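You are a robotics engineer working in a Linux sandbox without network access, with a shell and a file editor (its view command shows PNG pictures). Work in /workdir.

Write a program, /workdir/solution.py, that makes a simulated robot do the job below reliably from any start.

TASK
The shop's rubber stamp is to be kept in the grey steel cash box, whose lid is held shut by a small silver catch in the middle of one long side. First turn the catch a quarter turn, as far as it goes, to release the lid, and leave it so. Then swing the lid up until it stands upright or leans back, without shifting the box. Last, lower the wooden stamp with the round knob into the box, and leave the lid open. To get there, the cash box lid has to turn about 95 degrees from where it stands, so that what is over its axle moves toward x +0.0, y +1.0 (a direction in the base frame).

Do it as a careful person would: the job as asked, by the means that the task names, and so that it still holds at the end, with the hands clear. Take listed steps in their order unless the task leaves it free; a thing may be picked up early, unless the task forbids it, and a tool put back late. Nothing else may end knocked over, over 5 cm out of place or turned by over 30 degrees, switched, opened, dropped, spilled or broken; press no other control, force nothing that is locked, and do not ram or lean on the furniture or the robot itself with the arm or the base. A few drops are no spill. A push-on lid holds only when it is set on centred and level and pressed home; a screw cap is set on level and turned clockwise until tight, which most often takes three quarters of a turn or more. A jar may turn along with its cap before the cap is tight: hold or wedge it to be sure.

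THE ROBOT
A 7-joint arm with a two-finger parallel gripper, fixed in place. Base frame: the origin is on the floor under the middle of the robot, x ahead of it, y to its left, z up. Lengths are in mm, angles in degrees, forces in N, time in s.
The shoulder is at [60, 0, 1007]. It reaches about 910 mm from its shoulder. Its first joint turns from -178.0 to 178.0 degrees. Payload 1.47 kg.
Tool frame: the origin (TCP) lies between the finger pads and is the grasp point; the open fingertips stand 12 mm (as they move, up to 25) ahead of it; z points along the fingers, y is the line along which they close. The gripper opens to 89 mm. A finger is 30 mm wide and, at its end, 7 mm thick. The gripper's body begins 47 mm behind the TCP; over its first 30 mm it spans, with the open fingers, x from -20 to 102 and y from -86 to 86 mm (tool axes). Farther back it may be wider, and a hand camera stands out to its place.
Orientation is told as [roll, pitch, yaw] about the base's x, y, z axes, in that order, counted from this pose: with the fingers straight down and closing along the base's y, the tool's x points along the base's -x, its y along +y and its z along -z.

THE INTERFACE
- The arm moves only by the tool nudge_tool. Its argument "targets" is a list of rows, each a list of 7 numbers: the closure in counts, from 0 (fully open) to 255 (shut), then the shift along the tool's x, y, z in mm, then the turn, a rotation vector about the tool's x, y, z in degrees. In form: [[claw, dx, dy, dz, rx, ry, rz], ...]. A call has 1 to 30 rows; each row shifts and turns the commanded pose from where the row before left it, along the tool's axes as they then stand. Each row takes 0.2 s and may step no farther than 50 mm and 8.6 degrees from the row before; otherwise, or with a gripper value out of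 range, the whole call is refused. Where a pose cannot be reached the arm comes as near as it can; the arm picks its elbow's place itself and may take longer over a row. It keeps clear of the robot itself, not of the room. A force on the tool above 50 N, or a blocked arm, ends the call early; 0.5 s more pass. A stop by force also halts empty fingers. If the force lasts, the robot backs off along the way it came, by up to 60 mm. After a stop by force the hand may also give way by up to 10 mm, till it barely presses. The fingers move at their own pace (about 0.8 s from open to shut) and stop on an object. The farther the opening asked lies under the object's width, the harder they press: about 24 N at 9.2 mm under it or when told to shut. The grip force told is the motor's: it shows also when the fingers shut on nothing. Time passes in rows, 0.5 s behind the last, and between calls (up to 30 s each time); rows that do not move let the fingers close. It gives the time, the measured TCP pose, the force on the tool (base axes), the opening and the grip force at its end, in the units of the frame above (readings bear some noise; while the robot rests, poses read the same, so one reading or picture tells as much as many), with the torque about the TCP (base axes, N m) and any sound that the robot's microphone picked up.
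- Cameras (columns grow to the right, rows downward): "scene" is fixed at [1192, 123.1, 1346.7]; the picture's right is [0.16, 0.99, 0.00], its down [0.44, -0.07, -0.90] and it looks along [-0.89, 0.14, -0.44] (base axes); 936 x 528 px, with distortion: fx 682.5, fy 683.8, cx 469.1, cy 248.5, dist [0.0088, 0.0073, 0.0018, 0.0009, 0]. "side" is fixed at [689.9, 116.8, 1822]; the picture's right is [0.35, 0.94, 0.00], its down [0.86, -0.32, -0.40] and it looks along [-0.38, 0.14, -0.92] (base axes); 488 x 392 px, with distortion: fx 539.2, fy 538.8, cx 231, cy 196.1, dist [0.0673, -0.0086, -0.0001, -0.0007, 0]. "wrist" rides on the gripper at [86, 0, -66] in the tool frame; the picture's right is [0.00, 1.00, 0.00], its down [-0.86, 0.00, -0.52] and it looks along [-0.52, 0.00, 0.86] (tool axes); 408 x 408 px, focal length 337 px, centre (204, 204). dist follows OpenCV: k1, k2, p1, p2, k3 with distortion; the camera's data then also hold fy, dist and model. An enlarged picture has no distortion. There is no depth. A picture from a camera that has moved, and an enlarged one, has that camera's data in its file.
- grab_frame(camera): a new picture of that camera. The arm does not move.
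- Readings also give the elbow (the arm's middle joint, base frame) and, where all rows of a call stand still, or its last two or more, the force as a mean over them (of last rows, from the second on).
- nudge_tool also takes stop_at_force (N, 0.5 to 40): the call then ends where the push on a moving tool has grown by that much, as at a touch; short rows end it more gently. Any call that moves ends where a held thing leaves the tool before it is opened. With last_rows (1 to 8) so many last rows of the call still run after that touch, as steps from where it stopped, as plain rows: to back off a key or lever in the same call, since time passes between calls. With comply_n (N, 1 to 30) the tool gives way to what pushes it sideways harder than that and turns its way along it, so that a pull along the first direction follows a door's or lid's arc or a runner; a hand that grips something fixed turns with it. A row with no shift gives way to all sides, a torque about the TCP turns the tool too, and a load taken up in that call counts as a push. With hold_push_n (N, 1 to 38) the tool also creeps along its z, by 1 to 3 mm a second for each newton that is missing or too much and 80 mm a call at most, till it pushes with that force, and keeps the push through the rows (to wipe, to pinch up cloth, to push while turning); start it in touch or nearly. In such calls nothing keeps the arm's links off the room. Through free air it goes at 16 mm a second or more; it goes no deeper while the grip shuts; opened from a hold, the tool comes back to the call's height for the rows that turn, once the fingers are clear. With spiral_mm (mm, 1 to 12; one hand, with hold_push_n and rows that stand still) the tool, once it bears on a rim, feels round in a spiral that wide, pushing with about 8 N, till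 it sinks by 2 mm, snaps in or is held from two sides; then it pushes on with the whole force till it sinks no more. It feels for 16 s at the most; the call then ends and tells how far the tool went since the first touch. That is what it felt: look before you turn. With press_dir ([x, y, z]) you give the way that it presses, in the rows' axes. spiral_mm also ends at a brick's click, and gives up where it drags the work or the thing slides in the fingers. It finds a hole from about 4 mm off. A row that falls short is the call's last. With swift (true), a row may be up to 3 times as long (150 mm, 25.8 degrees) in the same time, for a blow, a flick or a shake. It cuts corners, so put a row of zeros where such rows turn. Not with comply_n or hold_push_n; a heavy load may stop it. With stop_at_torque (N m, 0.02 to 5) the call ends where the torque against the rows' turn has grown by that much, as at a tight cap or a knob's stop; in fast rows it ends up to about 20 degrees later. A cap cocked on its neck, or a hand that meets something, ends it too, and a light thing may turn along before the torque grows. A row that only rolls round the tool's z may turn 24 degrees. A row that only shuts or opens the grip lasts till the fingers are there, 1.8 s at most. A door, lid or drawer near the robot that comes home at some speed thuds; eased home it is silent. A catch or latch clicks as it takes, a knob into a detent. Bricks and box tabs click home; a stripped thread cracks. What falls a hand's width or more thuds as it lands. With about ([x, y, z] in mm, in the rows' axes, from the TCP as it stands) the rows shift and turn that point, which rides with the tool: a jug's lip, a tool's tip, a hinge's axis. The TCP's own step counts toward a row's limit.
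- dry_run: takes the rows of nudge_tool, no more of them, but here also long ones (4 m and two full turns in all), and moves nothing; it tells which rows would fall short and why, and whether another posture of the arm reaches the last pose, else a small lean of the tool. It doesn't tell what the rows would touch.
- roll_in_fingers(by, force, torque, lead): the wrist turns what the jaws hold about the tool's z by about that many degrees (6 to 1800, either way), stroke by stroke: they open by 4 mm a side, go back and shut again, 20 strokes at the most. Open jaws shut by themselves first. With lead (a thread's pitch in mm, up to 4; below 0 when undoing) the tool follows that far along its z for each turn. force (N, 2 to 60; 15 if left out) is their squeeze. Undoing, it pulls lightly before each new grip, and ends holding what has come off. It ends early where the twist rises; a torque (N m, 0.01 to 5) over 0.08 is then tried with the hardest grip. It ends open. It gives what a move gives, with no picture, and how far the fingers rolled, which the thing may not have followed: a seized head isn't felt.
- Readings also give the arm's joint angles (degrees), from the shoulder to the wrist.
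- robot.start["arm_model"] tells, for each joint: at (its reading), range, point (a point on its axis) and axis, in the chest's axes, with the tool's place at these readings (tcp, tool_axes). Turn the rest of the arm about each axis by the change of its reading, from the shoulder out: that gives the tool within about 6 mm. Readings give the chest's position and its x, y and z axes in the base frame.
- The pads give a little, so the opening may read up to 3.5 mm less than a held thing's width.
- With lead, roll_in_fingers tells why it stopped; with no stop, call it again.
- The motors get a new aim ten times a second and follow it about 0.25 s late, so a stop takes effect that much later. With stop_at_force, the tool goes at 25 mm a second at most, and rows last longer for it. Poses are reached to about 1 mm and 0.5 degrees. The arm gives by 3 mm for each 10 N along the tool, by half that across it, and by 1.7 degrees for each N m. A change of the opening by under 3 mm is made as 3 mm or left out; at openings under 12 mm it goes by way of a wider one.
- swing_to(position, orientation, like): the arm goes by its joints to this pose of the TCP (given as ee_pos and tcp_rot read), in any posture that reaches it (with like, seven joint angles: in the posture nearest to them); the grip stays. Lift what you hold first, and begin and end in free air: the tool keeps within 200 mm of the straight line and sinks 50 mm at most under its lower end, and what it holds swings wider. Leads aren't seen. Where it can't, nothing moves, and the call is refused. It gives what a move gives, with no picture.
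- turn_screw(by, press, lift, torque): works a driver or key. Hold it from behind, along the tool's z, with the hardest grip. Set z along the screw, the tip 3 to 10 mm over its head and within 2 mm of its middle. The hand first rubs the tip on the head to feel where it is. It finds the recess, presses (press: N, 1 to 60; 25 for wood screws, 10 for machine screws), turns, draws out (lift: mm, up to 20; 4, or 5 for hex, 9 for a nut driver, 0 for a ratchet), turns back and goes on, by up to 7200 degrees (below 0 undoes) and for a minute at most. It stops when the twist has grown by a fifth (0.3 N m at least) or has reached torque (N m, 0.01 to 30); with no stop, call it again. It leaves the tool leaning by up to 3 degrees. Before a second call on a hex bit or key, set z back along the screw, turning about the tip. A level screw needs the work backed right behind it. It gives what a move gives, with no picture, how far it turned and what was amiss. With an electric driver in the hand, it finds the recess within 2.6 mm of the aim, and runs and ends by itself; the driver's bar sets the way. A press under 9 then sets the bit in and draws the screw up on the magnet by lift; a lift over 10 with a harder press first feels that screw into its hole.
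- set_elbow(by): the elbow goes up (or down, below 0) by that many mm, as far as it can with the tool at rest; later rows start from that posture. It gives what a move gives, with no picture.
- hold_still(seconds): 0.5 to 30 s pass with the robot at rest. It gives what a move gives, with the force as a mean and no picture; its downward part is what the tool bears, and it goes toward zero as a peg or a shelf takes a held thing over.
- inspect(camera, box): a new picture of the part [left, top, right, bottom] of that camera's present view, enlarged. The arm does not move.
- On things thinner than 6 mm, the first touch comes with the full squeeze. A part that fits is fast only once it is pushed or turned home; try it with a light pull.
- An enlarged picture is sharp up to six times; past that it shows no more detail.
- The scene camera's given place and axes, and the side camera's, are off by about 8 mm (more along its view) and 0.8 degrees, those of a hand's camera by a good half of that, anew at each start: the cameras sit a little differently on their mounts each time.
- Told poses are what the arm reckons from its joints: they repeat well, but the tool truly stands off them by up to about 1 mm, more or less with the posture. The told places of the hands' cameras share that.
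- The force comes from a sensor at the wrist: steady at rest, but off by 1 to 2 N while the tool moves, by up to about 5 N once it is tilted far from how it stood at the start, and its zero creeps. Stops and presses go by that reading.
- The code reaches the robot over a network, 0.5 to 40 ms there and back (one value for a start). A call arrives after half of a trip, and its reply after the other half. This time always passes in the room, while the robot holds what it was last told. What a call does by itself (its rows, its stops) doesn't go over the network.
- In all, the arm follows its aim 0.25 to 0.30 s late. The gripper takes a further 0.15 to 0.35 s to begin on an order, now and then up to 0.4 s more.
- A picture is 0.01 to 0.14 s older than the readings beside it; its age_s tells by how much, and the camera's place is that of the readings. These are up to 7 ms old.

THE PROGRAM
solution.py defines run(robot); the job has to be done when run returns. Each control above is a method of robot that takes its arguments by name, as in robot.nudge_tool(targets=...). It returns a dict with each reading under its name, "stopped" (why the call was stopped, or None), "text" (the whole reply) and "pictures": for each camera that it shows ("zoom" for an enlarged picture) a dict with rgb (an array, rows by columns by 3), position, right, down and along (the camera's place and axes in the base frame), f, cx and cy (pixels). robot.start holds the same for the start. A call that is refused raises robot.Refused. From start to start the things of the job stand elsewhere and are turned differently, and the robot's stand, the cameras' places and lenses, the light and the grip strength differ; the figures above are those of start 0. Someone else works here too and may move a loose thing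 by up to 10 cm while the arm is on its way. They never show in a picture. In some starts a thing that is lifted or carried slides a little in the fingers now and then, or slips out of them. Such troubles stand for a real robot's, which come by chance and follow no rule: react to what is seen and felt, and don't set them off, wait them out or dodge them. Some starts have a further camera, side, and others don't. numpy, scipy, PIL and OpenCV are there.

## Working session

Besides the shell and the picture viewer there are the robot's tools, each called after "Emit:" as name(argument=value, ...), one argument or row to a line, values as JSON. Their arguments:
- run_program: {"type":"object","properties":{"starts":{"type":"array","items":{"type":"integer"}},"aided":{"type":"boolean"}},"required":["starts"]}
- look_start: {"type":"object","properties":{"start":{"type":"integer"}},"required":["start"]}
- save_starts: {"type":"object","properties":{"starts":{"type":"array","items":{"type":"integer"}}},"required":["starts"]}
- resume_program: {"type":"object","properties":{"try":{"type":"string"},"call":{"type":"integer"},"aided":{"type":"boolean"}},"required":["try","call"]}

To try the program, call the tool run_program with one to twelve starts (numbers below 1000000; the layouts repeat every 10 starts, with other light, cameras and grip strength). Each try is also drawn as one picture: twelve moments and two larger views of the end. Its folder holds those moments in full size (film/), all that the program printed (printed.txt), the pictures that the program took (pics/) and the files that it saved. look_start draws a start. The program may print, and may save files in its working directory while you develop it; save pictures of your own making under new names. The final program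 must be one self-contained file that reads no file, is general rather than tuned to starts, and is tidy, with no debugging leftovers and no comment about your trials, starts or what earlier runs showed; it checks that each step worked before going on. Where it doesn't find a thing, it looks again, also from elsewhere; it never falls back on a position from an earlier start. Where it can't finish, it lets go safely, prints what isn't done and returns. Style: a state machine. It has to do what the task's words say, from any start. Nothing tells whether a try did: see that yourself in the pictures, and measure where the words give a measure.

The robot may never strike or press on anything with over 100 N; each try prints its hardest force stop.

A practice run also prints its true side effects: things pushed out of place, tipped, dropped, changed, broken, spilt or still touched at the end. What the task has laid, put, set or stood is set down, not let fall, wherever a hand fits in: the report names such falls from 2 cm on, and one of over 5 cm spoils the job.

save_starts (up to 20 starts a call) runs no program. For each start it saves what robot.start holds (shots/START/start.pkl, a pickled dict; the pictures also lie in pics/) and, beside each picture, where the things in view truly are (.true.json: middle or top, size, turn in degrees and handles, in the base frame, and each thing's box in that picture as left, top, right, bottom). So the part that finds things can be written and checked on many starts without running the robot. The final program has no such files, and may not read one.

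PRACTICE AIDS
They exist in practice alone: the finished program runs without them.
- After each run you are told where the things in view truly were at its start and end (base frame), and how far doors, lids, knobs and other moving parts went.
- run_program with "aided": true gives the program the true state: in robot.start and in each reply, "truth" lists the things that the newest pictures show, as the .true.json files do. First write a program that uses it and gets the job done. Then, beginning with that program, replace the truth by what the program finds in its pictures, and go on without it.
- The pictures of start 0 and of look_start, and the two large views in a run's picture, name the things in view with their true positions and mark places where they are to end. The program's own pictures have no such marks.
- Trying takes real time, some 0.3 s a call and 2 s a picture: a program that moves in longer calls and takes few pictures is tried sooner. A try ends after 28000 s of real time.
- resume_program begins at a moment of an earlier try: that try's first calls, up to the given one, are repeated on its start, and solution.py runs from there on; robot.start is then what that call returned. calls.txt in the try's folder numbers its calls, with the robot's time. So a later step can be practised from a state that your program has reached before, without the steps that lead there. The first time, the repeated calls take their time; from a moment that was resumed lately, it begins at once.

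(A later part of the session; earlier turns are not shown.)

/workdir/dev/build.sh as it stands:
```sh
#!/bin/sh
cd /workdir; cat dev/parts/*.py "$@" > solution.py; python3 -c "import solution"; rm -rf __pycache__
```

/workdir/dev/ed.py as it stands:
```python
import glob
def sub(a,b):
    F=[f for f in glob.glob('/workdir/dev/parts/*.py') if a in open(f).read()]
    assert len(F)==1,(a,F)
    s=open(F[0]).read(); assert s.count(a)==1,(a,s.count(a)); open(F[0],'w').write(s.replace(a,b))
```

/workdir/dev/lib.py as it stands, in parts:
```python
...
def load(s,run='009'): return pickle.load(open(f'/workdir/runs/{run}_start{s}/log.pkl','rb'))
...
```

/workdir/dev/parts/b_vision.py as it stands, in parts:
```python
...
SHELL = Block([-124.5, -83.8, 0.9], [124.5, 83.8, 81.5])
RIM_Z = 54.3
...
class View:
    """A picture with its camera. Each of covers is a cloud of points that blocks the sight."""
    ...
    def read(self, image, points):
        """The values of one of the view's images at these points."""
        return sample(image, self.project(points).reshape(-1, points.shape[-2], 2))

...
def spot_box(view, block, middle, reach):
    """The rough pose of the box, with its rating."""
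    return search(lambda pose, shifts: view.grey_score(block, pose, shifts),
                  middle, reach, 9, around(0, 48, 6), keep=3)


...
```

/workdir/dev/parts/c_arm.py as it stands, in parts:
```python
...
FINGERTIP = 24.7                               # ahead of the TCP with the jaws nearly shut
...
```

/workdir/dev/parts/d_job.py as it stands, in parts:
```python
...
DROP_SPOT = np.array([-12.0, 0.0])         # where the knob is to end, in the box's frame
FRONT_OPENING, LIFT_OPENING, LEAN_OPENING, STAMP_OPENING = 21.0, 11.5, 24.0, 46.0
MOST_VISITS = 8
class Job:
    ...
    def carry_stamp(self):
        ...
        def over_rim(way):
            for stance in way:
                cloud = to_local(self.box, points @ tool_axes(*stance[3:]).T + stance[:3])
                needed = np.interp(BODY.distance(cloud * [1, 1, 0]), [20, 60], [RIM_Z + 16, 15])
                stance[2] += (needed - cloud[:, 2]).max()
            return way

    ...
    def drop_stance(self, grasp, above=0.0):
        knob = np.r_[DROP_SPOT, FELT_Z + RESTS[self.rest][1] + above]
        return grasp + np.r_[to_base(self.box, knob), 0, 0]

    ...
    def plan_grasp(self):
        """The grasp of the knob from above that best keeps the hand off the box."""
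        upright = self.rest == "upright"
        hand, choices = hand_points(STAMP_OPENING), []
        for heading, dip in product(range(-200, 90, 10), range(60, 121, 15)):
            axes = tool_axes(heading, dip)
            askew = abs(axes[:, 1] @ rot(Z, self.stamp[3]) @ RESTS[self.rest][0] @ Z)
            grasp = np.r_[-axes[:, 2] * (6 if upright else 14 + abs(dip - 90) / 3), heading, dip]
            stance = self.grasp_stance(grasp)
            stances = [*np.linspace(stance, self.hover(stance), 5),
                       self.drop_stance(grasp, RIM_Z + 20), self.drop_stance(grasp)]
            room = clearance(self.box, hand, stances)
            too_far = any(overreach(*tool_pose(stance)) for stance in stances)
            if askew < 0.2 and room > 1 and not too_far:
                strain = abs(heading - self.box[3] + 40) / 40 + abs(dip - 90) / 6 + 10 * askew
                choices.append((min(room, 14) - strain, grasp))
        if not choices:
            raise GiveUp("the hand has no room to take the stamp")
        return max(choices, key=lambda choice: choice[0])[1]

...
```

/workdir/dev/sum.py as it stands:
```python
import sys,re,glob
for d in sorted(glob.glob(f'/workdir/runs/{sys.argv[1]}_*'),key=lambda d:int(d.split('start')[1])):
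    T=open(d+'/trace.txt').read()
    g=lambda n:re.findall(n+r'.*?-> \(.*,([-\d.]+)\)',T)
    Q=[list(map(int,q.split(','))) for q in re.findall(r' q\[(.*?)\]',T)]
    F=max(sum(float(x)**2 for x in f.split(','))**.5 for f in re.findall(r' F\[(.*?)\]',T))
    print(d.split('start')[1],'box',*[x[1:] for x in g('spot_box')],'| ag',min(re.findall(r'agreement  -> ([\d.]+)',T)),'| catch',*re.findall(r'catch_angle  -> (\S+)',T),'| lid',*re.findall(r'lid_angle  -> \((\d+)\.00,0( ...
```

Emit:
run_program(
  starts=[202,300,301,302,303,304,305,306,307,308,309,313],
)

```text
start 202: the program ran to its end; ended at 121 s after 57 calls; force stops 0; side effects: none; picture: runs/018_start202/film.png
truly, at the start (base frame, mm): cash box catch middle [566.0, 221.0, 844.0], turned to 0.0 degrees (shut 0.0, open 90.0); cash box lid middle [542.0, 309.0, 876.0], turned to -0.0 degrees (shut 0.0, open 105.0); souvenir stamp middle [212.0, 351.0, 839.0], turned -33.0 degrees
truly, at the end (base frame, mm): cash box catch middle [571.0, 222.0, 833.0], turned to 90.0 degrees (shut 0.0, open 90.0); cash box lid middle [514.0, 439.0, 934.0], turned to 105.0 degrees (shut 0.0, open 105.0); souvenir stamp middle [534.0, 309.0, 843.0], turned -38.0 degrees; cash box top [543.0, 312.0, 804.0], turned 12.0 degrees; cash box middle [543.0, 313.0, 828.0], turned 12.0 degrees
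truly, parts that move: cash box catch turns from 0 (shut) to 90 (open) degrees: 0 at the start, 0 to 90 on the way, 90 at the end; cash box lid turns from 0 (shut) to 105 (open) degrees: -0 at the start, -0 to 105 on the way, 105 at the end; cupboard door turns from 0 (shut) to 108 (open) degrees: 0 at the start, 0 to 0 on the way, 0 at the end; ink pad lid turns from 0 (shut) to 120 (open) degrees: -0 at the start, -0 to -0 on the way, -0 at the end; bath start key slides from 0 (shut) to 3 (open) mm: -0 at the start, -0 to -0 on the way, -0 at the end; printer power switch slides from 0 (shut) to 10 (open) mm: 0 at the start, 0 to 0 on the way, 0 at the end; bath timer dial turns from 0 (shut) to 180 (open) degrees: 0 at the start, 0 to 0 on the way, 0 at the end; print key slides from 0 (shut) to 3 (open) mm: -0 at the start, -0 to -0 on the way, -0 at the end
Done: the catch is turned, the lid is open and the stamp is in the box.

start 300: the program ran to its end; ended at 114 s after 57 calls; force stops 0; side effects: none; picture: runs/018_start300/film.png
truly, at the start (base frame, mm): cash box catch middle [563.0, 307.0, 844.0], turned to 0.0 degrees (shut 0.0, open 90.0); cash box lid middle [558.0, 397.0, 876.0], turned to -0.0 degrees (shut 0.0, open 105.0); souvenir stamp middle [339.0, 395.0, 839.0], turned 29.0 degrees
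truly, at the end (base frame, mm): cash box catch middle [567.0, 307.0, 833.0], turned to 90.0 degrees (shut 0.0, open 90.0); cash box lid middle [558.0, 530.0, 934.0], turned to 105.0 degrees (shut 0.0, open 105.0); souvenir stamp middle [549.0, 401.0, 843.0], turned 28.0 degrees; cash box top [560.0, 400.0, 804.0], turned 0.0 degrees; cash box middle [560.0, 401.0, 828.0], turned 0.0 degrees; ink pad lid middle [475.0, 612.0, 815.0], turned to -0.0 degrees (shut 0.0, open 120.0); ink pad middle [475.0, 615.0, 806.0], turned 0.0 degrees
truly, parts that move: cash box catch turns from 0 (shut) to 90 (open) degrees: 0 at the start, 0 to 90 on the way, 90 at the end; cash box lid turns from 0 (shut) to 105 (open) degrees: -0 at the start, -0 to 105 on the way, 105 at the end; ink pad lid turns from 0 (shut) to 120 (open) degrees: -0 at the start, -0 to -0 on the way, -0 at the end; cupboard door turns from 0 (shut) to 108 (open) degrees: 0 at the start, 0 to 0 on the way, 0 at the end; parcel scale tare button slides from 0 (shut) to 2 (open) mm: -0 at the start, -0 to -0 on the way, -0 at the end; bath start key slides from 0 (shut) to 3 (open) mm: -0 at the start, -0 to -0 on the way, -0 at the end; printer power switch slides from 0 (shut) to 10 (open) mm: 0 at the start, 0 to 0 on the way, 0 at the end; bath timer dial turns from 0 (shut) to 180 (open) degrees: 0 at the start, 0 to 0 on the way, 0 at the end
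Done: the catch is turned, the lid is open and the stamp is in the box.

start 301: the program ran to its end; ended at 119 s after 57 calls; force stops 0; side effects: none; picture: runs/018_start301/film.png
truly, at the start (base frame, mm): cash box catch middle [513.0, 257.0, 844.0], turned to 0.0 degrees (shut 0.0, open 90.0); cash box lid middle [508.0, 347.0, 876.0], turned to -0.0 degrees (shut 0.0, open 105.0); souvenir stamp middle [246.0, 286.0, 839.0], turned 49.0 degrees
truly, at the end (base frame, mm): cash box catch middle [519.0, 257.0, 833.0], turned to 90.0 degrees (shut 0.0, open 90.0); cash box lid middle [509.0, 480.0, 934.0], turned to 105.0 degrees (shut 0.0, open 105.0); souvenir stamp middle [500.0, 352.0, 843.0], turned 49.0 degrees; cash box top [510.0, 350.0, 804.0], turned 0.0 degrees; cash box middle [510.0, 351.0, 828.0], turned 0.0 degrees; ink pad lid middle [425.0, 562.0, 815.0], turned to -0.0 degrees (shut 0.0, open 120.0); ink pad middle [425.0, 565.0, 806.0], turned 0.0 degrees
truly, parts that move: cash box catch turns from 0 (shut) to 90 (open) degrees: 0 at the start, 0 to 90 on the way, 90 at the end; cash box lid turns from 0 (shut) to 105 (open) degrees: -0 at the start, -0 to 105 on the way, 105 at the end; ink pad lid turns from 0 (shut) to 120 (open) degrees: -0 at the start, -0 to -0 on the way, -0 at the end; cupboard door turns from 0 (shut) to 108 (open) degrees: 0 at the start, 0 to 0 on the way, 0 at the end; parcel scale tare button slides from 0 (shut) to 2 (open) mm: -0 at the start, -0 to -0 on the way, -0 at the end; bath start key slides from 0 (shut) to 3 (open) mm: -0 at the start, -0 to -0 on the way, -0 at the end; printer power switch slides from 0 (shut) to 10 (open) mm: 0 at the start, 0 to 0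 on the way, 0 at the end; bath timer dial turns from 0 (shut) to 180 (open) degrees: 0 at the start, 0 to 0 on the way, 0 at the end
Done: the catch is turned, the lid is open and the stamp is in the box.

start 302: the program ran to its end; ended at 123 s after 57 calls; force stops 0; side effects: none; picture: runs/018_start302/film.png
truly, at the start (base frame, mm): cash box catch middle [566.0, 221.0, 844.0], turned to 0.0 degrees (shut 0.0, open 90.0); cash box lid middle [542.0, 309.0, 876.0], turned to -0.0 degrees (shut 0.0, open 105.0); souvenir stamp middle [212.0, 351.0, 839.0], turned -33.0 degrees; glass pen middle [-106.0, 408.0, 829.0], turned 0.0 degrees; writing board middle [195.0, 570.0, 801.0], turned -4.0 degrees; ink bottle cap middle [-130.0, 595.0, 946.0], turned 10.0 degrees; pen box middle [-106.0, 408.0, 817.0], turned 0.0 degrees; writing board middle [50.0, 575.0, 801.0], turned 3.0 degrees; pen box lid middle [-106.0, 408.0, 810.0], turned 0.0 degrees
truly, at the end (base frame, mm): cash box catch middle [571.0, 223.0, 833.0], turned to 90.0 degrees (shut 0.0, open 90.0); cash box lid middle [514.0, 439.0, 934.0], turned to 105.0 degrees (shut 0.0, open 105.0); souvenir stamp middle [531.0, 307.0, 843.0], turned -40.0 degrees; cash box top [543.0, 312.0, 804.0], turned 12.0 degrees; cash box middle [543.0, 313.0, 828.0], turned 12.0 degrees
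truly, parts that move: cash box catch turns from 0 (shut) to 90 (open) degrees: 0 at the start, 0 to 90 on the way, 90 at the end; cash box lid turns from 0 (shut) to 105 (open) degrees: -0 at the start, -0 to 105 on the way, 105 at the end; cupboard door turns from 0 (shut) to 108 (open) degrees: 0 at the start, 0 to 0 on the way, 0 at the end; ink pad lid turns from 0 (shut) to 120 (open) degrees: -0 at the start, -0 to -0 on the way, -0 at the end; bath start key slides from 0 (shut) to 3 (open) mm: -0 at the start, -0 to -0 on the way, -0 at the end; printer power switch slides from 0 (shut) to 10 (open) mm: 0 at the start, 0 to 0 on the way, 0 at the end; bath timer dial turns from 0 (shut) to 180 (open) degrees: 0 at the start, 0 to 0 on the way, 0 at the end; print key slides from 0 (shut) to 3 (open) mm: -0 at the start, -0 to -0 on the way, -0 at the end
Done: the catch is turned, the lid is open and the stamp is in the box.

start 303: the program ran to its end; ended at 120 s after 57 calls; force stops 0; side effects: none; picture: runs/018_start303/film.png
truly, at the start (base frame, mm): cash box catch middle [590.0, 286.0, 844.0], turned to 0.0 degrees (shut 0.0, open 90.0); cash box lid middle [586.0, 376.0, 876.0], turned to -0.0 degrees (shut 0.0, open 105.0); souvenir stamp middle [329.0, 339.0, 839.0], turned 131.0 degrees
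truly, at the end (base frame, mm): cash box catch middle [596.0, 285.0, 833.0], turned to 90.0 degrees (shut 0.0, open 90.0); cash box lid middle [588.0, 509.0, 934.0], turned to 105.0 degrees (shut 0.0, open 105.0); souvenir stamp middle [576.0, 377.0, 843.0], turned 131.0 degrees; cash box top [589.0, 378.0, 804.0], turned 0.0 degrees; cash box middle [589.0, 380.0, 828.0], turned 0.0 degrees
truly, parts that move: cash box catch turns from 0 (shut) to 90 (open) degrees: 0 at the start, 0 to 90 on the way, 90 at the end; cash box lid turns from 0 (shut) to 105 (open) degrees: -0 at the start, -0 to 105 on the way, 105 at the end; cupboard door turns from 0 (shut) to 108 (open) degrees: 0 at the start, 0 to 0 on the way, 0 at the end; ink pad lid turns from 0 (shut) to 120 (open) degrees: -0 at the start, -0 to -0 on the way, -0 at the end; parcel scale tare button slides from 0 (shut) to 2 (open) mm: -0 at the start, -0 to -0 on the way, -0 at the end; printer power switch slides from 0 (shut) to 10 (open) mm: 0 at the start, 0 to 0 on the way, 0 at the end; bath start key slides from 0 (shut) to 3 (open) mm: -0 at the start, -0 to -0 on the way, -0 at the end; print key slides from 0 (shut) to 3 (open) mm: -0 at the start, -0 to -0 on the way, -0 at the end
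Done: the catch is turned, the lid is open and the stamp is in the box.

start 304: the program ran to its end; ended at 118 s after 57 calls; force stops 0; side effects: none; picture: runs/018_start304/film.png
truly, at the start (base frame, mm): cash box catch middle [553.0, 266.0, 844.0], turned to 0.0 degrees (shut 0.0, open 90.0); cash box lid middle [560.0, 356.0, 876.0], turned to -0.0 degrees (shut 0.0, open 105.0); souvenir stamp middle [270.0, 440.0, 839.0], turned -29.0 degrees
truly, at the end (base frame, mm): cash box catch middle [558.0, 265.0, 833.0], turned to 90.0 degrees (shut 0.0, open 90.0); cash box lid middle [578.0, 489.0, 934.0], turned to 105.0 degrees (shut 0.0, open 105.0); souvenir stamp middle [554.0, 361.0, 843.0], turned -29.0 degrees; cash box top [562.0, 359.0, 804.0], turned -7.0 degrees; cash box middle [563.0, 360.0, 828.0], turned -7.0 degrees
truly, parts that move: cash box catch turns from 0 (shut) to 90 (open) degrees: 0 at the start, 0 to 90 on the way, 90 at the end; cash box lid turns from 0 (shut) to 105 (open) degrees: -0 at the start, -0 to 105 on the way, 105 at the end; cupboard door turns from 0 (shut) to 108 (open) degrees: 0 at the start, 0 to 0 on the way, 0 at the end; ink pad lid turns from 0 (shut) to 120 (open) degrees: -0 at the start, -0 to -0 on the way, -0 at the end; bath start key slides from 0 (shut) to 3 (open) mm: -0 at the start, -0 to -0 on the way, -0 at the end; printer power switch slides from 0 (shut) to 10 (open) mm: 0 at the start, 0 to 0 on the way, 0 at the end; bath timer dial turns from 0 (shut) to 180 (open) degrees: 0 at the start, 0 to 0 on the way, 0 at the end; print key slides from 0 (shut) to 3 (open) mm: -0 at the start, -0 to -0 on the way, -0 at the end
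Done: the catch is turned, the lid is open and the stamp is in the box.

start 305: the program ran to its end; ended at 123 s after 57 calls; force stops 0; side effects: none; picture: runs/018_start305/film.png
truly, at the start (base frame, mm): cash box catch middle [617.0, 294.0, 844.0], turned to 0.0 degrees (shut 0.0, open 90.0); cash box lid middle [629.0, 384.0, 876.0], turned to -0.0 degrees (shut 0.0, open 105.0); souvenir stamp middle [375.0, 332.0, 839.0], turned 84.0 degrees
truly, at the end (base frame, mm): cash box catch middle [621.0, 293.0, 833.0], turned to 90.0 degrees (shut 0.0, open 90.0); cash box lid middle [653.0, 514.0, 934.0], turned to 105.0 degrees (shut 0.0, open 105.0); souvenir stamp middle [618.0, 387.0, 843.0], turned 84.0 degrees; cash box top [631.0, 386.0, 804.0], turned -11.0 degrees; cash box middle [631.0, 387.0, 828.0], turned -11.0 degrees; ink pad lid middle [525.0, 612.0, 815.0], turned to -0.0 degrees (shut 0.0, open 120.0)
truly, parts that move: cash box catch turns from 0 (shut) to 90 (open) degrees: 0 at the start, 0 to 90 on the way, 90 at the end; cash box lid turns from 0 (shut) to 105 (open) degrees: -0 at the start, -0 to 105 on the way, 105 at the end; ink pad lid turns from 0 (shut) to 120 (open) degrees: -0 at the start, -0 to -0 on the way, -0 at the end; cupboard door turns from 0 (shut) to 108 (open) degrees: 0 at the start, 0 to 0 on the way, 0 at the end; parcel scale tare button slides from 0 (shut) to 2 (open) mm: -0 at the start, -0 to -0 on the way, -0 at the end; bath start key slides from 0 (shut) to 3 (open) mm: -0 at the start, -0 to -0 on the way, -0 at the end; printer power switch slides from 0 (shut) to 10 (open) mm: 0 at the start, 0 to 0 on the way, 0 at the end; print key slides from 0 (shut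) to 3 (open) mm: -0 at the start, -0 to -0 on the way, -0 at the end
Done: the catch is turned, the lid is open and the stamp is in the box.

start 306: the program ran to its end; ended at 124 s after 59 calls; force stops 0; side effects: none; picture: runs/018_start306/film.png
truly, at the start (base frame, mm): cash box catch middle [563.0, 257.0, 844.0], turned to 0.0 degrees (shut 0.0, open 90.0); cash box lid middle [558.0, 347.0, 876.0], turned to -0.0 degrees (shut 0.0, open 105.0); souvenir stamp middle [343.0, 319.0, 839.0], turned 11.0 degrees
truly, at the end (base frame, mm): cash box catch middle [567.0, 256.0, 833.0], turned to 90.0 degrees (shut 0.0, open 90.0); cash box lid middle [558.0, 479.0, 934.0], turned to 105.0 degrees (shut 0.0, open 105.0); souvenir stamp middle [545.0, 349.0, 843.0], turned 11.0 degrees; cash box top [559.0, 349.0, 804.0], turned 0.0 degrees; cash box middle [559.0, 350.0, 828.0], turned 0.0 degrees; ink pad lid middle [475.0, 562.0, 815.0], turned to -0.0 degrees (shut 0.0, open 120.0); ink pad middle [475.0, 565.0, 806.0], turned 0.0 degrees
truly, parts that move: cash box catch turns from 0 (shut) to 90 (open) degrees: 0 at the start, 0 to 90 on the way, 90 at the end; cash box lid turns from 0 (shut) to 105 (open) degrees: -0 at the start, -0 to 105 on the way, 105 at the end; ink pad lid turns from 0 (shut) to 120 (open) degrees: -0 at the start, -0 to -0 on the way, -0 at the end; cupboard door turns from 0 (shut) to 108 (open) degrees: 0 at the start, 0 to 0 on the way, 0 at the end; parcel scale tare button slides from 0 (shut) to 2 (open) mm: -0 at the start, -0 to -0 on the way, -0 at the end; bath start key slides from 0 (shut) to 3 (open) mm: -0 at the start, -0 to -0 on the way, -0 at the end; printer power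 switch slides from 0 (shut) to 10 (open) mm: 0 at the start, 0 to 0 on the way, 0 at the end; bath timer dial turns from 0 (shut) to 180 (open) degrees: 0 at the start, 0 to 0 on the way, 0 at the end
Done: the catch is turned, the lid is open and the stamp is in the box.
find_box check_box check_box survey_box check_catch turn_catch check_catch hook_lip swing_lid check_box find_stamp reach_stamp grasp_stamp carry_stamp set_down release rise check_box

start 307: the program ran to its end; ended at 125 s after 57 calls; force stops 0; side effects: none; picture: runs/018_start307/film.png
truly, at the start (base frame, mm): cash box catch middle [468.0, 368.0, 844.0], turned to 0.0 degrees (shut 0.0, open 90.0); cash box lid middle [473.0, 458.0, 876.0], turned to -0.0 degrees (shut 0.0, open 105.0); souvenir stamp middle [219.0, 460.0, 839.0], turned -17.0 degrees
truly, at the end (base frame, mm): cash box catch middle [472.0, 367.0, 833.0], turned to 90.0 degrees (shut 0.0, open 90.0); cash box lid middle [488.0, 591.0, 934.0], turned to 105.0 degrees (shut 0.0, open 105.0); souvenir stamp middle [460.0, 463.0, 843.0], turned -21.0 degrees; cash box top [475.0, 461.0, 804.0], turned -6.0 degrees; cash box middle [475.0, 462.0, 828.0], turned -6.0 degrees; ink pad lid middle [425.0, 662.0, 815.0], turned to -0.0 degrees (shut 0.0, open 120.0); ink pad middle [425.0, 665.0, 806.0], turned 0.0 degrees
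truly, parts that move: cash box catch turns from 0 (shut) to 90 (open) degrees: 0 at the start, 0 to 90 on the way, 90 at the end; cash box lid turns from 0 (shut) to 105 (open) degrees: -0 at the start, -0 to 105 on the way, 105 at the end; ink pad lid turns from 0 (shut) to 120 (open) degrees: -0 at the start, -0 to -0 on the way, -0 at the end; cupboard door turns from 0 (shut) to 108 (open) degrees: 0 at the start, 0 to 0 on the way, 0 at the end; top stock unit drawer slides from 0 (shut) to 515 (open) mm: 0 at the start, 0 to 0 on the way, 0 at the end; bath start key slides from 0 (shut) to 3 (open) mm: -0 at the start, -0 to -0 on the way, -0 at the end; bath timer dial turns from 0 (shut) to 180 (open) degrees: 0 at the start, 0 to 0 on the way, 0 at the end; printer power switch slides from 0 (shut) to 10 (open) mm: 0 at the start, 0 to 0 on the way, 0 at the end
Done: the catch is turned, the lid is open and the stamp is in the box.

start 308: the program ran to its end; ended at 118 s after 57 calls; force stops 0; side effects: none; picture: runs/018_start308/film.png
truly, at the start (base frame, mm): cash box catch middle [519.0, 305.0, 844.0], turned to 0.0 degrees (shut 0.0, open 90.0); cash box lid middle [539.0, 394.0, 876.0], turned to -0.0 degrees (shut 0.0, open 105.0); souvenir stamp middle [312.0, 356.0, 839.0], turned -10.0 degrees
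truly, at the end (base frame, mm): cash box catch middle [523.0, 304.0, 833.0], turned to 90.0 degrees (shut 0.0, open 90.0); cash box lid middle [575.0, 522.0, 934.0], turned to 105.0 degrees (shut 0.0, open 105.0); souvenir stamp middle [530.0, 400.0, 843.0], turned -10.0 degrees; cash box top [541.0, 396.0, 804.0], turned -16.0 degrees; cash box middle [541.0, 397.0, 828.0], turned -16.0 degrees; ink pad lid middle [475.0, 612.0, 815.0], turned to -0.0 degrees (shut 0.0, open 120.0); ink pad middle [475.0, 615.0, 806.0], turned 0.0 degrees
truly, parts that move: cash box catch turns from 0 (shut) to 90 (open) degrees: 0 at the start, 0 to 90 on the way, 90 at the end; cash box lid turns from 0 (shut) to 105 (open) degrees: -0 at the start, -0 to 105 on the way, 105 at the end; ink pad lid turns from 0 (shut) to 120 (open) degrees: -0 at the start, -0 to -0 on the way, -0 at the end; cupboard door turns from 0 (shut) to 108 (open) degrees: 0 at the start, 0 to 0 on the way, 0 at the end; top stock unit drawer slides from 0 (shut) to 515 (open) mm: 0 at the start, 0 to 0 on the way, 0 at the end; bath start key slides from 0 (shut) to 3 (open) mm: -0 at the start, -0 to -0 on the way, -0 at the end; bath timer dial turns from 0 (shut) to 180 (open) degrees: 0 at the start, 0 to 0 on the way, 0 at the end; printer power switch slides from 0 (shut) to 10 (open) mm: 0 at the start, 0 to 0 on the way, 0 at the end
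Done: the catch is turned, the lid is open and the stamp is in the box.

start 309: the program ran to its end; ended at 117 s after 57 calls; force stops 0; side effects: none; picture: runs/018_start309/film.png
truly, at the start (base frame, mm): cash box catch middle [563.0, 257.0, 844.0], turned to 0.0 degrees (shut 0.0, open 90.0); cash box lid middle [558.0, 347.0, 876.0], turned to -0.0 degrees (shut 0.0, open 105.0); souvenir stamp middle [260.0, 286.0, 839.0], turned -104.0 degrees
truly, at the end (base frame, mm): cash box catch middle [567.0, 256.0, 833.0], turned to 90.0 degrees (shut 0.0, open 90.0); cash box lid middle [558.0, 480.0, 934.0], turned to 105.0 degrees (shut 0.0, open 105.0); souvenir stamp middle [548.0, 347.0, 843.0], turned -104.0 degrees; cash box top [559.0, 350.0, 804.0], turned 0.0 degrees; cash box middle [559.0, 351.0, 828.0], turned 0.0 degrees; ink pad lid middle [475.0, 562.0, 815.0], turned to -0.0 degrees (shut 0.0, open 120.0); ink pad middle [475.0, 565.0, 806.0], turned 0.0 degrees
truly, parts that move: cash box catch turns from 0 (shut) to 90 (open) degrees: 0 at the start, 0 to 90 on the way, 90 at the end; cash box lid turns from 0 (shut) to 105 (open) degrees: -0 at the start, -0 to 105 on the way, 105 at the end; ink pad lid turns from 0 (shut) to 120 (open) degrees: -0 at the start, -0 to -0 on the way, -0 at the end; cupboard door turns from 0 (shut) to 108 (open) degrees: 0 at the start, 0 to 0 on the way, 0 at the end; bath start key slides from 0 (shut) to 3 (open) mm: -0 at the start, -0 to -0 on the way, -0 at the end; printer power switch slides from 0 (shut) to 10 (open) mm: 0 at the start, 0 to 0 on the way, 0 at the end; bath timer dial turns from 0 (shut) to 180 (open) degrees: 0 at the start, 0 to 0 on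 the way, 0 at the end; print key slides from 0 (shut) to 3 (open) mm: -0 at the start, -0 to -0 on the way, -0 at the end
Done: the catch is turned, the lid is open and the stamp is in the box.

start 313: the program ran to its end; ended at 116 s after 57 calls; force stops 0; side effects: none; picture: runs/018_start313/film.png
truly, at the start (base frame, mm): cash box catch middle [590.0, 286.0, 844.0], turned to 0.0 degrees (shut 0.0, open 90.0); cash box lid middle [586.0, 376.0, 876.0], turned to -0.0 degrees (shut 0.0, open 105.0); souvenir stamp middle [329.0, 339.0, 839.0], turned 131.0 degrees
truly, at the end (base frame, mm): cash box catch middle [595.0, 285.0, 833.0], turned to 90.0 degrees (shut 0.0, open 90.0); cash box lid middle [588.0, 509.0, 934.0], turned to 105.0 degrees (shut 0.0, open 105.0); souvenir stamp middle [568.0, 381.0, 843.0], turned 127.0 degrees; cash box top [588.0, 379.0, 804.0], turned -1.0 degrees; cash box middle [588.0, 380.0, 828.0], turned -1.0 degrees
truly, parts that move: cash box catch turns from 0 (shut) to 90 (open) degrees: 0 at the start, 0 to 90 on the way, 90 at the end; cash box lid turns from 0 (shut) to 105 (open) degrees: -0 at the start, -0 to 105 on the way, 105 at the end; cupboard door turns from 0 (shut) to 108 (open) degrees: 0 at the start, 0 to 0 on the way, 0 at the end; ink pad lid turns from 0 (shut) to 120 (open) degrees: -0 at the start, -0 to -0 on the way, -0 at the end; parcel scale tare button slides from 0 (shut) to 2 (open) mm: -0 at the start, -0 to -0 on the way, -0 at the end; printer power switch slides from 0 (shut) to 10 (open) mm: 0 at the start, 0 to 0 on the way, 0 at the end; bath start key slides from 0 (shut) to 3 (open) mm: -0 at the start, -0 to -0 on the way, -0 at the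 end; print key slides from 0 (shut) to 3 (open) mm: -0 at the start, -0 to -0 on the way, -0 at the end
Done: the catch is turned, the lid is open and the stamp is in the box.
```

```bash
cd /workdir && python3 dev/sum.py 018 | cut -d'|' -f1,2,5,7; OMP_NUM_THREADS=1 python3 dev/margins.py '018*' 2>&1 | tail -14
```

```text
202 box .85 .70 .42 .73 .50 .76 .46 .66 .45 .65 | ag 0.90 | st .56 .49 | q7 -145 q1 -48 F 3.0
300 box .80 .75 .57 .71 .49 .65 .41 .61 .44 .62 | ag 0.89 | st .43 .58 | q7 -153 q1 -57 F 2.0
301 box .86 .63 .71 .63 .50 .48 .39 .59 .40 .59 | ag 0.89 | st .41 .37 | q7 -159 q1 -94 F 5.4
302 box .82 .74 .59 .70 .44 .70 .42 .56 .40 .55 | ag 0.90 | st .49 .52 | q7 -145 q1 -47 F 2.7
303 box .89 .66 .68 .64 .50 .56 .40 .61 .40 .59 | ag 0.90 | st .45 .48 | q7 -151 q1 -124 F 2.9
304 box .88 .74 .51 .73 .56 .75 .41 .66 .43 .65 | ag 0.89 | st .51 .46 | q7 -159 q1 -50 F 3.2
305 box .79 .75 .50 .72 .50 .65 .40 .64 .41 .65 | ag 0.89 | st .47 .47 | q7 -154 q1 -123 F 2.6
306 box .41 .67 .41 .74 .53 .73 .47 .62 .44 .64 .43 .62 | ag 0.89 | st .43 .41 | q7 -154 q1 -48 F 3.8
307 box .68 .72 .55 .71 .49 .65 .41 .62 .41 .59 | ag 0.84 | st .50 .33 .20 .23 | q7 -168 q1 -11 F 2.0
308 box .63 .68 .50 .70 .49 .57 .38 .57 .38 .55 | ag 0.86 | st .39 .43 | q7 -168 q1 -75 F 5.0
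309 box .74 .75 .61 .71 .49 .68 .41 .59 .41 .60 | ag 0.88 | st .50 .40 | q7 -154 q1 -111 F 2.7
313 box .85 .75 .56 .72 .48 .68 .42 .57 .42 .56 | ag 0.89 | st .45 .48 | q7 -151 q1 -55 F 3.9
catch shut margin    n 12 mean 0.25 sd 0.03 min 0.21 (018/305) max 0.29 (018/309)
catch shut true      n 12 mean 0.42 sd 0.03 min 0.37 (018/304) max 0.48 (018/308)
catch turned margin  n 12 mean 0.17 sd 0.05 min 0.08 (018/305) max 0.25 (018/300)
catch turned true    n 12 mean 0.46 sd 0.03 min 0.41 (018/309) max 0.51 (018/300)
lid angle            n 24 mean 105.58 sd 0.64 min 104.00 (018/202) max 107.00 (018/305)
lid false            n 24 mean 0.13 sd 0.05 min 0.06 (018/303) max 0.24 (018/308)
lid margin           n 24 mean 0.61 sd 0.09 min 0.41 (018/308) max 0.73 (018/313)
lid true             n 24 mean 0.74 sd 0.05 min 0.65 (018/308) max 0.81 (018/313)
lining open=False    n 13 mean 0.94 sd 0.03 min 0.85 (018/306) max 0.98 (018/302)
lining open=True     n 24 mean 0.24 sd 0.02 min 0.20 (018/313) max 0.27 (018/306)
stayed False         n 12 mean 0.31 sd 0.01 min 0.29 (018/305) max 0.33 (018/304)
stayed True          n 12 mean 0.33 sd 0.02 min 0.30 (018/305) max 0.36 (018/303)
wood put=False       n 12 mean 2.19 sd 7.27 min 0.00 (018/202) max 26.30 (018/304)
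wood put=True        n 12 mean 2482.82 sd 240.92 min 2106.39 (018/305) max 2901.05 (018/308)
```

```bash
cd /workdir && grep -m3 spot_box runs/018_start306/trace.txt; grep -B1 -A9 "STATE carry" runs/018_start313/trace.txt | sed -E "s/ T\[[^]]*\]//; s/ q\[[^]]*\]//" | cut -c1-150
```

```text
  spot_box  -> ([586.0, 418.0, 800.0, -5.3],0.41) 1.2s
  spot_box  -> ([560.0, 348.0, 800.0, 0.7],0.67) 0.9s
  spot_box  -> ([573.0, 362.0, 800.0, -0.7],0.41) 1.0s
    t97.3 nudge 3 [327.6, 338.6, 870.2] [-0.2, 0.0, -150.0] F[0.5, 0.0, 0.4] w28.3  
STATE carry_stamp  {}
    t102.1 nudge 20 [575.5, 379.4, 940.0] [0.2, 0.0, -150.2] F[0.1, 0.4, -0.1] w28.3  
STATE set_down  {}
    t105.1 nudge 11 [574.8, 379.1, 889.8] [0.1, 0.0, -150.2] F[0.1, 0.2, -0.1] w28.0 stopped in row 11: the force on the tool changed by as much  
    t106.6 nudge 4 [574.7, 379.6, 889.8] [0.1, 0.0, -150.1] F[0.2, 0.3, 0.3] w28.3 stopped in row 4: the force on the tool changed by as much a 
  lower  -> True 0.0s
STATE release  {}
    t108.2 nudge 3 [574.7, 379.6, 889.8] [0.1, 0.0, -150.1] F[0.2, 0.3, 0.1] w45.9  
    t110.2 nudge 7 [574.9, 379.7, 950.4] [0.1, 0.1, -150.1] F[0.1, 0.1, 0.2] w45.9  
STATE rise  {}
```

Emit:
save_starts(
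  starts=[500,501,502,503,504,505,506,507,508,509,510,511,512,513,514,515,516,517,518,519],
)

```text
shots/500: start.pkl, pics/000_scene.true.json, pics/000_wrist.true.json, pics/000_side.true.json
shots/501: start.pkl, pics/000_scene.true.json, pics/000_wrist.true.json, pics/000_side.true.json
shots/502: start.pkl, pics/000_scene.true.json, pics/000_wrist.true.json, pics/000_side.true.json
shots/503: start.pkl, pics/000_scene.true.json, pics/000_wrist.true.json, pics/000_side.true.json
shots/504: start.pkl, pics/000_scene.true.json, pics/000_wrist.true.json, pics/000_side.true.json
shots/505: start.pkl, pics/000_scene.true.json, pics/000_wrist.true.json, pics/000_side.true.json
shots/506: start.pkl, pics/000_scene.true.json, pics/000_wrist.true.json, pics/000_side.true.json
shots/507: start.pkl, pics/000_scene.true.json, pics/000_wrist.true.json, pics/000_side.true.json
shots/508: start.pkl, pics/000_scene.true.json, pics/000_wrist.true.json, pics/000_side.true.json
shots/509: start.pkl, pics/000_scene.true.json, pics/000_wrist.true.json, pics/000_side.true.json
shots/510: start.pkl, pics/000_scene.true.json, pics/000_wrist.true.json, pics/000_side.true.json
shots/511: start.pkl, pics/000_scene.true.json, pics/000_wrist.true.json, pics/000_side.true.json
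shots/512: start.pkl, pics/000_scene.true.json, pics/000_wrist.true.json, pics/000_side.true.json
shots/513: start.pkl, pics/000_scene.true.json, pics/000_wrist.true.json, pics/000_side.true.json
shots/514: start.pkl, pics/000_scene.true.json, pics/000_wrist.true.json, pics/000_side.true.json
shots/515: start.pkl, pics/000_scene.true.json, pics/000_wrist.true.json, pics/000_side.true.json
shots/516: start.pkl, pics/000_scene.true.json, pics/000_wrist.true.json, pics/000_side.true.json
shots/517: start.pkl, pics/000_scene.true.json, pics/000_wrist.true.json, pics/000_side.true.json
shots/518: start.pkl, pics/000_scene.true.json, pics/000_wrist.true.json, pics/000_side.true.json
shots/519: start.pkl, pics/000_scene.true.json, pics/000_wrist.true.json, pics/000_side.true.json
```

View /workdir/runs/018_start306/pics/000_scene.png

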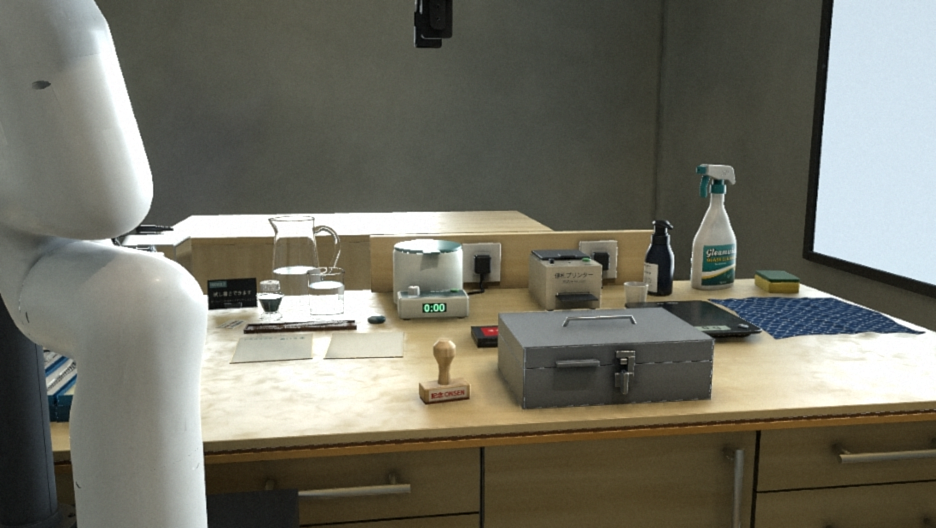

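```bash
cd /workdir && python3 - <<'E'
exec(open('/workdir/dev/ed.py').read())
sub('''FRONT_OPENING, LIFT_OPENING, LEAN''','''CROSSING_Z = RIM_Z + FINGERTIP + 4         # clears the rim even if the stamp slides to the fingertips
FRONT_OPENING, LIFT_OPENING, LEAN''')
sub('[20, 60], [RIM_Z + 16, 15])','[20, 60], [CROSSING_Z, 15])')
sub('self.drop_stance(grasp, RIM_Z + 20)','self.drop_stance(grasp, CROSSING_Z)')
sub('(6 if upright else','(0 if upright else')
E
dev/build.sh dev/trace_part.py
cat > dev/scene_eval.py <<'E'
exec(open('/workdir/dev/lib.py').read())
for s in range(500,520):
    S=pickle.load(open(f'/workdir/shots/{s}/start.pkl','rb'));T={}
    for f in glob.glob(f'/workdir/shots/{s}/pics/*.true.json'):
        j=json.load(open(f));T.update({t['name']:t for t in (j if isinstance(j,list) else j.get('things',j.get('truth',[])))})
    c=np.array(T['cash box lid']['centre'][:2]);o=[]
    for cam in('scene','side'):
        p,r=spot_box(View(S['pictures'][cam]),SHELL,np.array([480,400,800.]),280);o.append(f'{np.linalg.norm(p[:2]-c):.0f}mm/{r:.2f}')
    print(s,*o,end=' | ')
E
python3 dev/scene_eval.py
```

```text
500 4mm/0.86 3mm/0.75 | 501 5mm/0.84 3mm/0.75 | 502 15mm/0.75 6mm/0.73 | 503 28mm/0.77 7mm/0.74 | 504 19mm/0.82 1mm/0.78 | 505 13mm/0.78 13mm/0.68 | 506 13mm/0.85 5mm/0.73 | 507 15mm/0.85 3mm/0.72 | 508 20mm/0.70 3mm/0.73 | 509 16mm/0.82 8mm/0.68 | 510 24mm/0.80 8mm/0.76 | 511 22mm/0.85 10mm/0.66 | 512 13mm/0.79 4mm/0.67 | 513 6mm/0.82 19mm/0.65 | 514 22mm/0.85 8mm/0.64 | 515 22mm/0.83 4mm/0.69 | 516 5mm/0.84 6mm/0.70 | 517 34mm/0.79 3mm/0.67 | 518 12mm/0.85 15mm/0.77 | 519 9mm/0.82 1mm/0.72 | 
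```

Emit:
run_program(
  starts=[33,63,83,203,313,305],
  aided=true,
)

```text
start 33: the program ran to its end; ended at 120 s after 57 calls; force stops 0; side effects: none; picture: runs/020_start33/film.png
truly, at the start (base frame, mm): cash box catch middle [590.0, 286.0, 844.0], turned to 0.0 degrees (shut 0.0, open 90.0); cash box lid middle [586.0, 376.0, 876.0], turned to -0.0 degrees (shut 0.0, open 105.0); souvenir stamp middle [329.0, 339.0, 839.0], turned 131.0 degrees
truly, at the end (base frame, mm): cash box catch middle [595.0, 285.0, 833.0], turned to 90.0 degrees (shut 0.0, open 90.0); cash box lid middle [588.0, 509.0, 934.0], turned to 105.0 degrees (shut 0.0, open 105.0); souvenir stamp middle [575.0, 381.0, 843.0], turned 131.0 degrees; cash box top [588.0, 379.0, 804.0], turned -1.0 degrees; cash box middle [588.0, 380.0, 828.0], turned -1.0 degrees
truly, parts that move: cash box catch turns from 0 (shut) to 90 (open) degrees: 0 at the start, 0 to 90 on the way, 90 at the end; cash box lid turns from 0 (shut) to 105 (open) degrees: -0 at the start, -0 to 105 on the way, 105 at the end; cupboard door turns from 0 (shut) to 108 (open) degrees: 0 at the start, 0 to 0 on the way, 0 at the end; ink pad lid turns from 0 (shut) to 120 (open) degrees: -0 at the start, -0 to -0 on the way, -0 at the end; parcel scale tare button slides from 0 (shut) to 2 (open) mm: -0 at the start, -0 to -0 on the way, -0 at the end; printer power switch slides from 0 (shut) to 10 (open) mm: 0 at the start, 0 to 0 on the way, 0 at the end; bath start key slides from 0 (shut) to 3 (open) mm: -0 at the start, -0 to -0 on the way, -0 at the end; print key slides from 0 (shut) to 3 (open) mm: -0 at the start, -0 to -0 on the way, -0 at the end
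Done: the catch is turned, the lid is open and the stamp is in the box.

start 63: the program ran to its end; ended at 117 s after 57 calls; force stops 0; side effects: none; picture: runs/020_start63/film.png
truly, at the start (base frame, mm): cash box catch middle [590.0, 286.0, 844.0], turned to 0.0 degrees (shut 0.0, open 90.0); cash box lid middle [586.0, 376.0, 876.0], turned to -0.0 degrees (shut 0.0, open 105.0); souvenir stamp middle [329.0, 339.0, 839.0], turned 131.0 degrees
truly, at the end (base frame, mm): cash box catch middle [595.0, 286.0, 833.0], turned to 90.0 degrees (shut 0.0, open 90.0); cash box lid middle [588.0, 509.0, 934.0], turned to 105.0 degrees (shut 0.0, open 105.0); souvenir stamp middle [573.0, 378.0, 843.0], turned 131.0 degrees; cash box top [588.0, 379.0, 804.0], turned -1.0 degrees; cash box middle [588.0, 380.0, 828.0], turned -1.0 degrees
truly, parts that move: cash box catch turns from 0 (shut) to 90 (open) degrees: 0 at the start, 0 to 90 on the way, 90 at the end; cash box lid turns from 0 (shut) to 105 (open) degrees: -0 at the start, -0 to 105 on the way, 105 at the end; cupboard door turns from 0 (shut) to 108 (open) degrees: 0 at the start, 0 to 0 on the way, 0 at the end; ink pad lid turns from 0 (shut) to 120 (open) degrees: -0 at the start, -0 to -0 on the way, -0 at the end; parcel scale tare button slides from 0 (shut) to 2 (open) mm: -0 at the start, -0 to -0 on the way, -0 at the end; printer power switch slides from 0 (shut) to 10 (open) mm: 0 at the start, 0 to 0 on the way, 0 at the end; bath start key slides from 0 (shut) to 3 (open) mm: -0 at the start, -0 to -0 on the way, -0 at the end; print key slides from 0 (shut) to 3 (open) mm: -0 at the start, -0 to -0 on the way, -0 at the end
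Done: the catch is turned, the lid is open and the stamp is in the box.

start 83: the program ran to its end; ended at 121 s after 57 calls; force stops 0; side effects: none; picture: runs/020_start83/film.png
truly, at the start (base frame, mm): cash box catch middle [590.0, 286.0, 844.0], turned to 0.0 degrees (shut 0.0, open 90.0); cash box lid middle [586.0, 376.0, 876.0], turned to -0.0 degrees (shut 0.0, open 105.0); souvenir stamp middle [329.0, 339.0, 839.0], turned 131.0 degrees
truly, at the end (base frame, mm): cash box catch middle [595.0, 285.0, 833.0], turned to 90.0 degrees (shut 0.0, open 90.0); cash box lid middle [588.0, 509.0, 934.0], turned to 105.0 degrees (shut 0.0, open 105.0); souvenir stamp middle [575.0, 378.0, 843.0], turned 131.0 degrees; cash box top [588.0, 379.0, 804.0], turned 0.0 degrees; cash box middle [588.0, 380.0, 828.0], turned 0.0 degrees
truly, parts that move: cash box catch turns from 0 (shut) to 90 (open) degrees: 0 at the start, 0 to 90 on the way, 90 at the end; cash box lid turns from 0 (shut) to 105 (open) degrees: -0 at the start, -0 to 105 on the way, 105 at the end; cupboard door turns from 0 (shut) to 108 (open) degrees: 0 at the start, 0 to 0 on the way, 0 at the end; ink pad lid turns from 0 (shut) to 120 (open) degrees: -0 at the start, -0 to -0 on the way, -0 at the end; printer power switch slides from 0 (shut) to 10 (open) mm: 0 at the start, 0 to 0 on the way, 0 at the end; bath start key slides from 0 (shut) to 3 (open) mm: -0 at the start, -0 to -0 on the way, -0 at the end; print key slides from 0 (shut) to 3 (open) mm: -0 at the start, -0 to -0 on the way, -0 at the end; bath timer dial turns from 0 (shut) to 180 (open) degrees: 0 at the start, 0 to 0 on the way, 0 at the end
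Done: the catch is turned, the lid is open and the stamp is in the box.

start 203: the program ran to its end; ended at 119 s after 57 calls; force stops 0; side effects: none; picture: runs/020_start203/film.png
truly, at the start (base frame, mm): cash box catch middle [590.0, 286.0, 844.0], turned to 0.0 degrees (shut 0.0, open 90.0); cash box lid middle [586.0, 376.0, 876.0], turned to -0.0 degrees (shut 0.0, open 105.0); souvenir stamp middle [329.0, 339.0, 839.0], turned 131.0 degrees
truly, at the end (base frame, mm): cash box catch middle [596.0, 286.0, 833.0], turned to 90.0 degrees (shut 0.0, open 90.0); cash box lid middle [588.0, 509.0, 934.0], turned to 105.0 degrees (shut 0.0, open 105.0); souvenir stamp middle [576.0, 383.0, 843.0], turned 134.0 degrees; cash box top [589.0, 379.0, 804.0], turned 0.0 degrees; cash box middle [589.0, 380.0, 828.0], turned 0.0 degrees
truly, parts that move: cash box catch turns from 0 (shut) to 90 (open) degrees: 0 at the start, 0 to 90 on the way, 90 at the end; cash box lid turns from 0 (shut) to 105 (open) degrees: -0 at the start, -0 to 105 on the way, 105 at the end; ink pad lid turns from 0 (shut) to 120 (open) degrees: -0 at the start, -0 to -0 on the way, -0 at the end; cupboard door turns from 0 (shut) to 108 (open) degrees: 0 at the start, 0 to 0 on the way, 0 at the end; parcel scale tare button slides from 0 (shut) to 2 (open) mm: -0 at the start, -0 to -0 on the way, -0 at the end; printer power switch slides from 0 (shut) to 10 (open) mm: 0 at the start, 0 to 0 on the way, 0 at the end; bath start key slides from 0 (shut) to 3 (open) mm: -0 at the start, -0 to -0 on the way, -0 at the end; print key slides from 0 (shut) to 3 (open) mm: -0 at the start, -0 to -0 on the way, -0 at the end
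Done: the catch is turned, the lid is open and the stamp is in the box.

start 313: the program ran to its end; ended at 118 s after 57 calls; force stops 0; side effects: none; picture: runs/020_start313/film.png
truly, at the start (base frame, mm): cash box catch middle [590.0, 286.0, 844.0], turned to 0.0 degrees (shut 0.0, open 90.0); cash box lid middle [586.0, 376.0, 876.0], turned to -0.0 degrees (shut 0.0, open 105.0); souvenir stamp middle [329.0, 339.0, 839.0], turned 131.0 degrees
truly, at the end (base frame, mm): cash box catch middle [595.0, 286.0, 833.0], turned to 90.0 degrees (shut 0.0, open 90.0); cash box lid middle [588.0, 509.0, 934.0], turned to 105.0 degrees (shut 0.0, open 105.0); souvenir stamp middle [577.0, 380.0, 843.0], turned 131.0 degrees; cash box top [588.0, 379.0, 804.0], turned -1.0 degrees; cash box middle [588.0, 380.0, 828.0], turned -1.0 degrees
truly, parts that move: cash box catch turns from 0 (shut) to 90 (open) degrees: 0 at the start, 0 to 90 on the way, 90 at the end; cash box lid turns from 0 (shut) to 105 (open) degrees: -0 at the start, -0 to 105 on the way, 105 at the end; cupboard door turns from 0 (shut) to 108 (open) degrees: 0 at the start, 0 to 0 on the way, 0 at the end; ink pad lid turns from 0 (shut) to 120 (open) degrees: -0 at the start, -0 to -0 on the way, -0 at the end; parcel scale tare button slides from 0 (shut) to 2 (open) mm: -0 at the start, -0 to -0 on the way, -0 at the end; printer power switch slides from 0 (shut) to 10 (open) mm: 0 at the start, 0 to 0 on the way, 0 at the end; bath start key slides from 0 (shut) to 3 (open) mm: -0 at the start, -0 to -0 on the way, -0 at the end; print key slides from 0 (shut) to 3 (open) mm: -0 at the start, -0 to -0 on the way, -0 at the end
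Done: the catch is turned, the lid is open and the stamp is in the box.

start 305: the program ran to its end; ended at 127 s after 57 calls; force stops 0; side effects: none; picture: runs/020_start305/film.png
truly, at the start (base frame, mm): cash box catch middle [617.0, 294.0, 844.0], turned to 0.0 degrees (shut 0.0, open 90.0); cash box lid middle [629.0, 384.0, 876.0], turned to -0.0 degrees (shut 0.0, open 105.0); souvenir stamp middle [375.0, 332.0, 839.0], turned 84.0 degrees
truly, at the end (base frame, mm): cash box catch middle [621.0, 293.0, 833.0], turned to 90.0 degrees (shut 0.0, open 90.0); cash box lid middle [653.0, 514.0, 934.0], turned to 105.0 degrees (shut 0.0, open 105.0); souvenir stamp middle [617.0, 387.0, 843.0], turned 85.0 degrees; cash box top [631.0, 386.0, 804.0], turned -11.0 degrees; cash box middle [631.0, 387.0, 828.0], turned -11.0 degrees; ink pad lid middle [525.0, 612.0, 815.0], turned to -0.0 degrees (shut 0.0, open 120.0)
truly, parts that move: cash box catch turns from 0 (shut) to 90 (open) degrees: 0 at the start, 0 to 90 on the way, 90 at the end; cash box lid turns from 0 (shut) to 105 (open) degrees: -0 at the start, -0 to 105 on the way, 105 at the end; ink pad lid turns from 0 (shut) to 120 (open) degrees: -0 at the start, -0 to -0 on the way, -0 at the end; cupboard door turns from 0 (shut) to 108 (open) degrees: 0 at the start, 0 to 0 on the way, 0 at the end; parcel scale tare button slides from 0 (shut) to 2 (open) mm: -0 at the start, -0 to -0 on the way, -0 at the end; bath start key slides from 0 (shut) to 3 (open) mm: -0 at the start, -0 to -0 on the way, -0 at the end; printer power switch slides from 0 (shut) to 10 (open) mm: 0 at the start, 0 to 0 on the way, 0 at the end; print key slides from 0 (shut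) to 3 (open) mm: -0 at the start, -0 to -0 on the way, -0 at the end
Done: the catch is turned, the lid is open and the stamp is in the box.
```

```bash
cd /workdir && for s in 33 63 83 203 313; do echo == $s; awk '/STATE carry/{p=1} /STATE (release|check_box)/{if(p)print; p=0} p' runs/019_start$s/trace.txt | sed -E "s/ T\[[^]]*\]//; s/ q\[[^]]*\]//; s/\{.*'stamp': (\([^)]*\)).*/\1/; s/\] \[[^]]*\] F/] F/" | awk '/STATE rise/{print;r=1;next} /STATE/{r=0} !r' | grep -v lower | cut -c1-110; done
```

```text
== 33
== 63
== 83
== 203
== 313awk: fatal: cannot open file `runs/019_start33/trace.txt' for reading: No such file or directory
awk: fatal: cannot open file `runs/019_start63/trace.txt' for reading: No such file or directory
awk: fatal: cannot open file `runs/019_start83/trace.txt' for reading: No such file or directory
awk: fatal: cannot open file `runs/019_start203/trace.txt' for reading: No such file or directory
awk: fatal: cannot open file `runs/019_start313/trace.txt' for reading: No such file or directory
```

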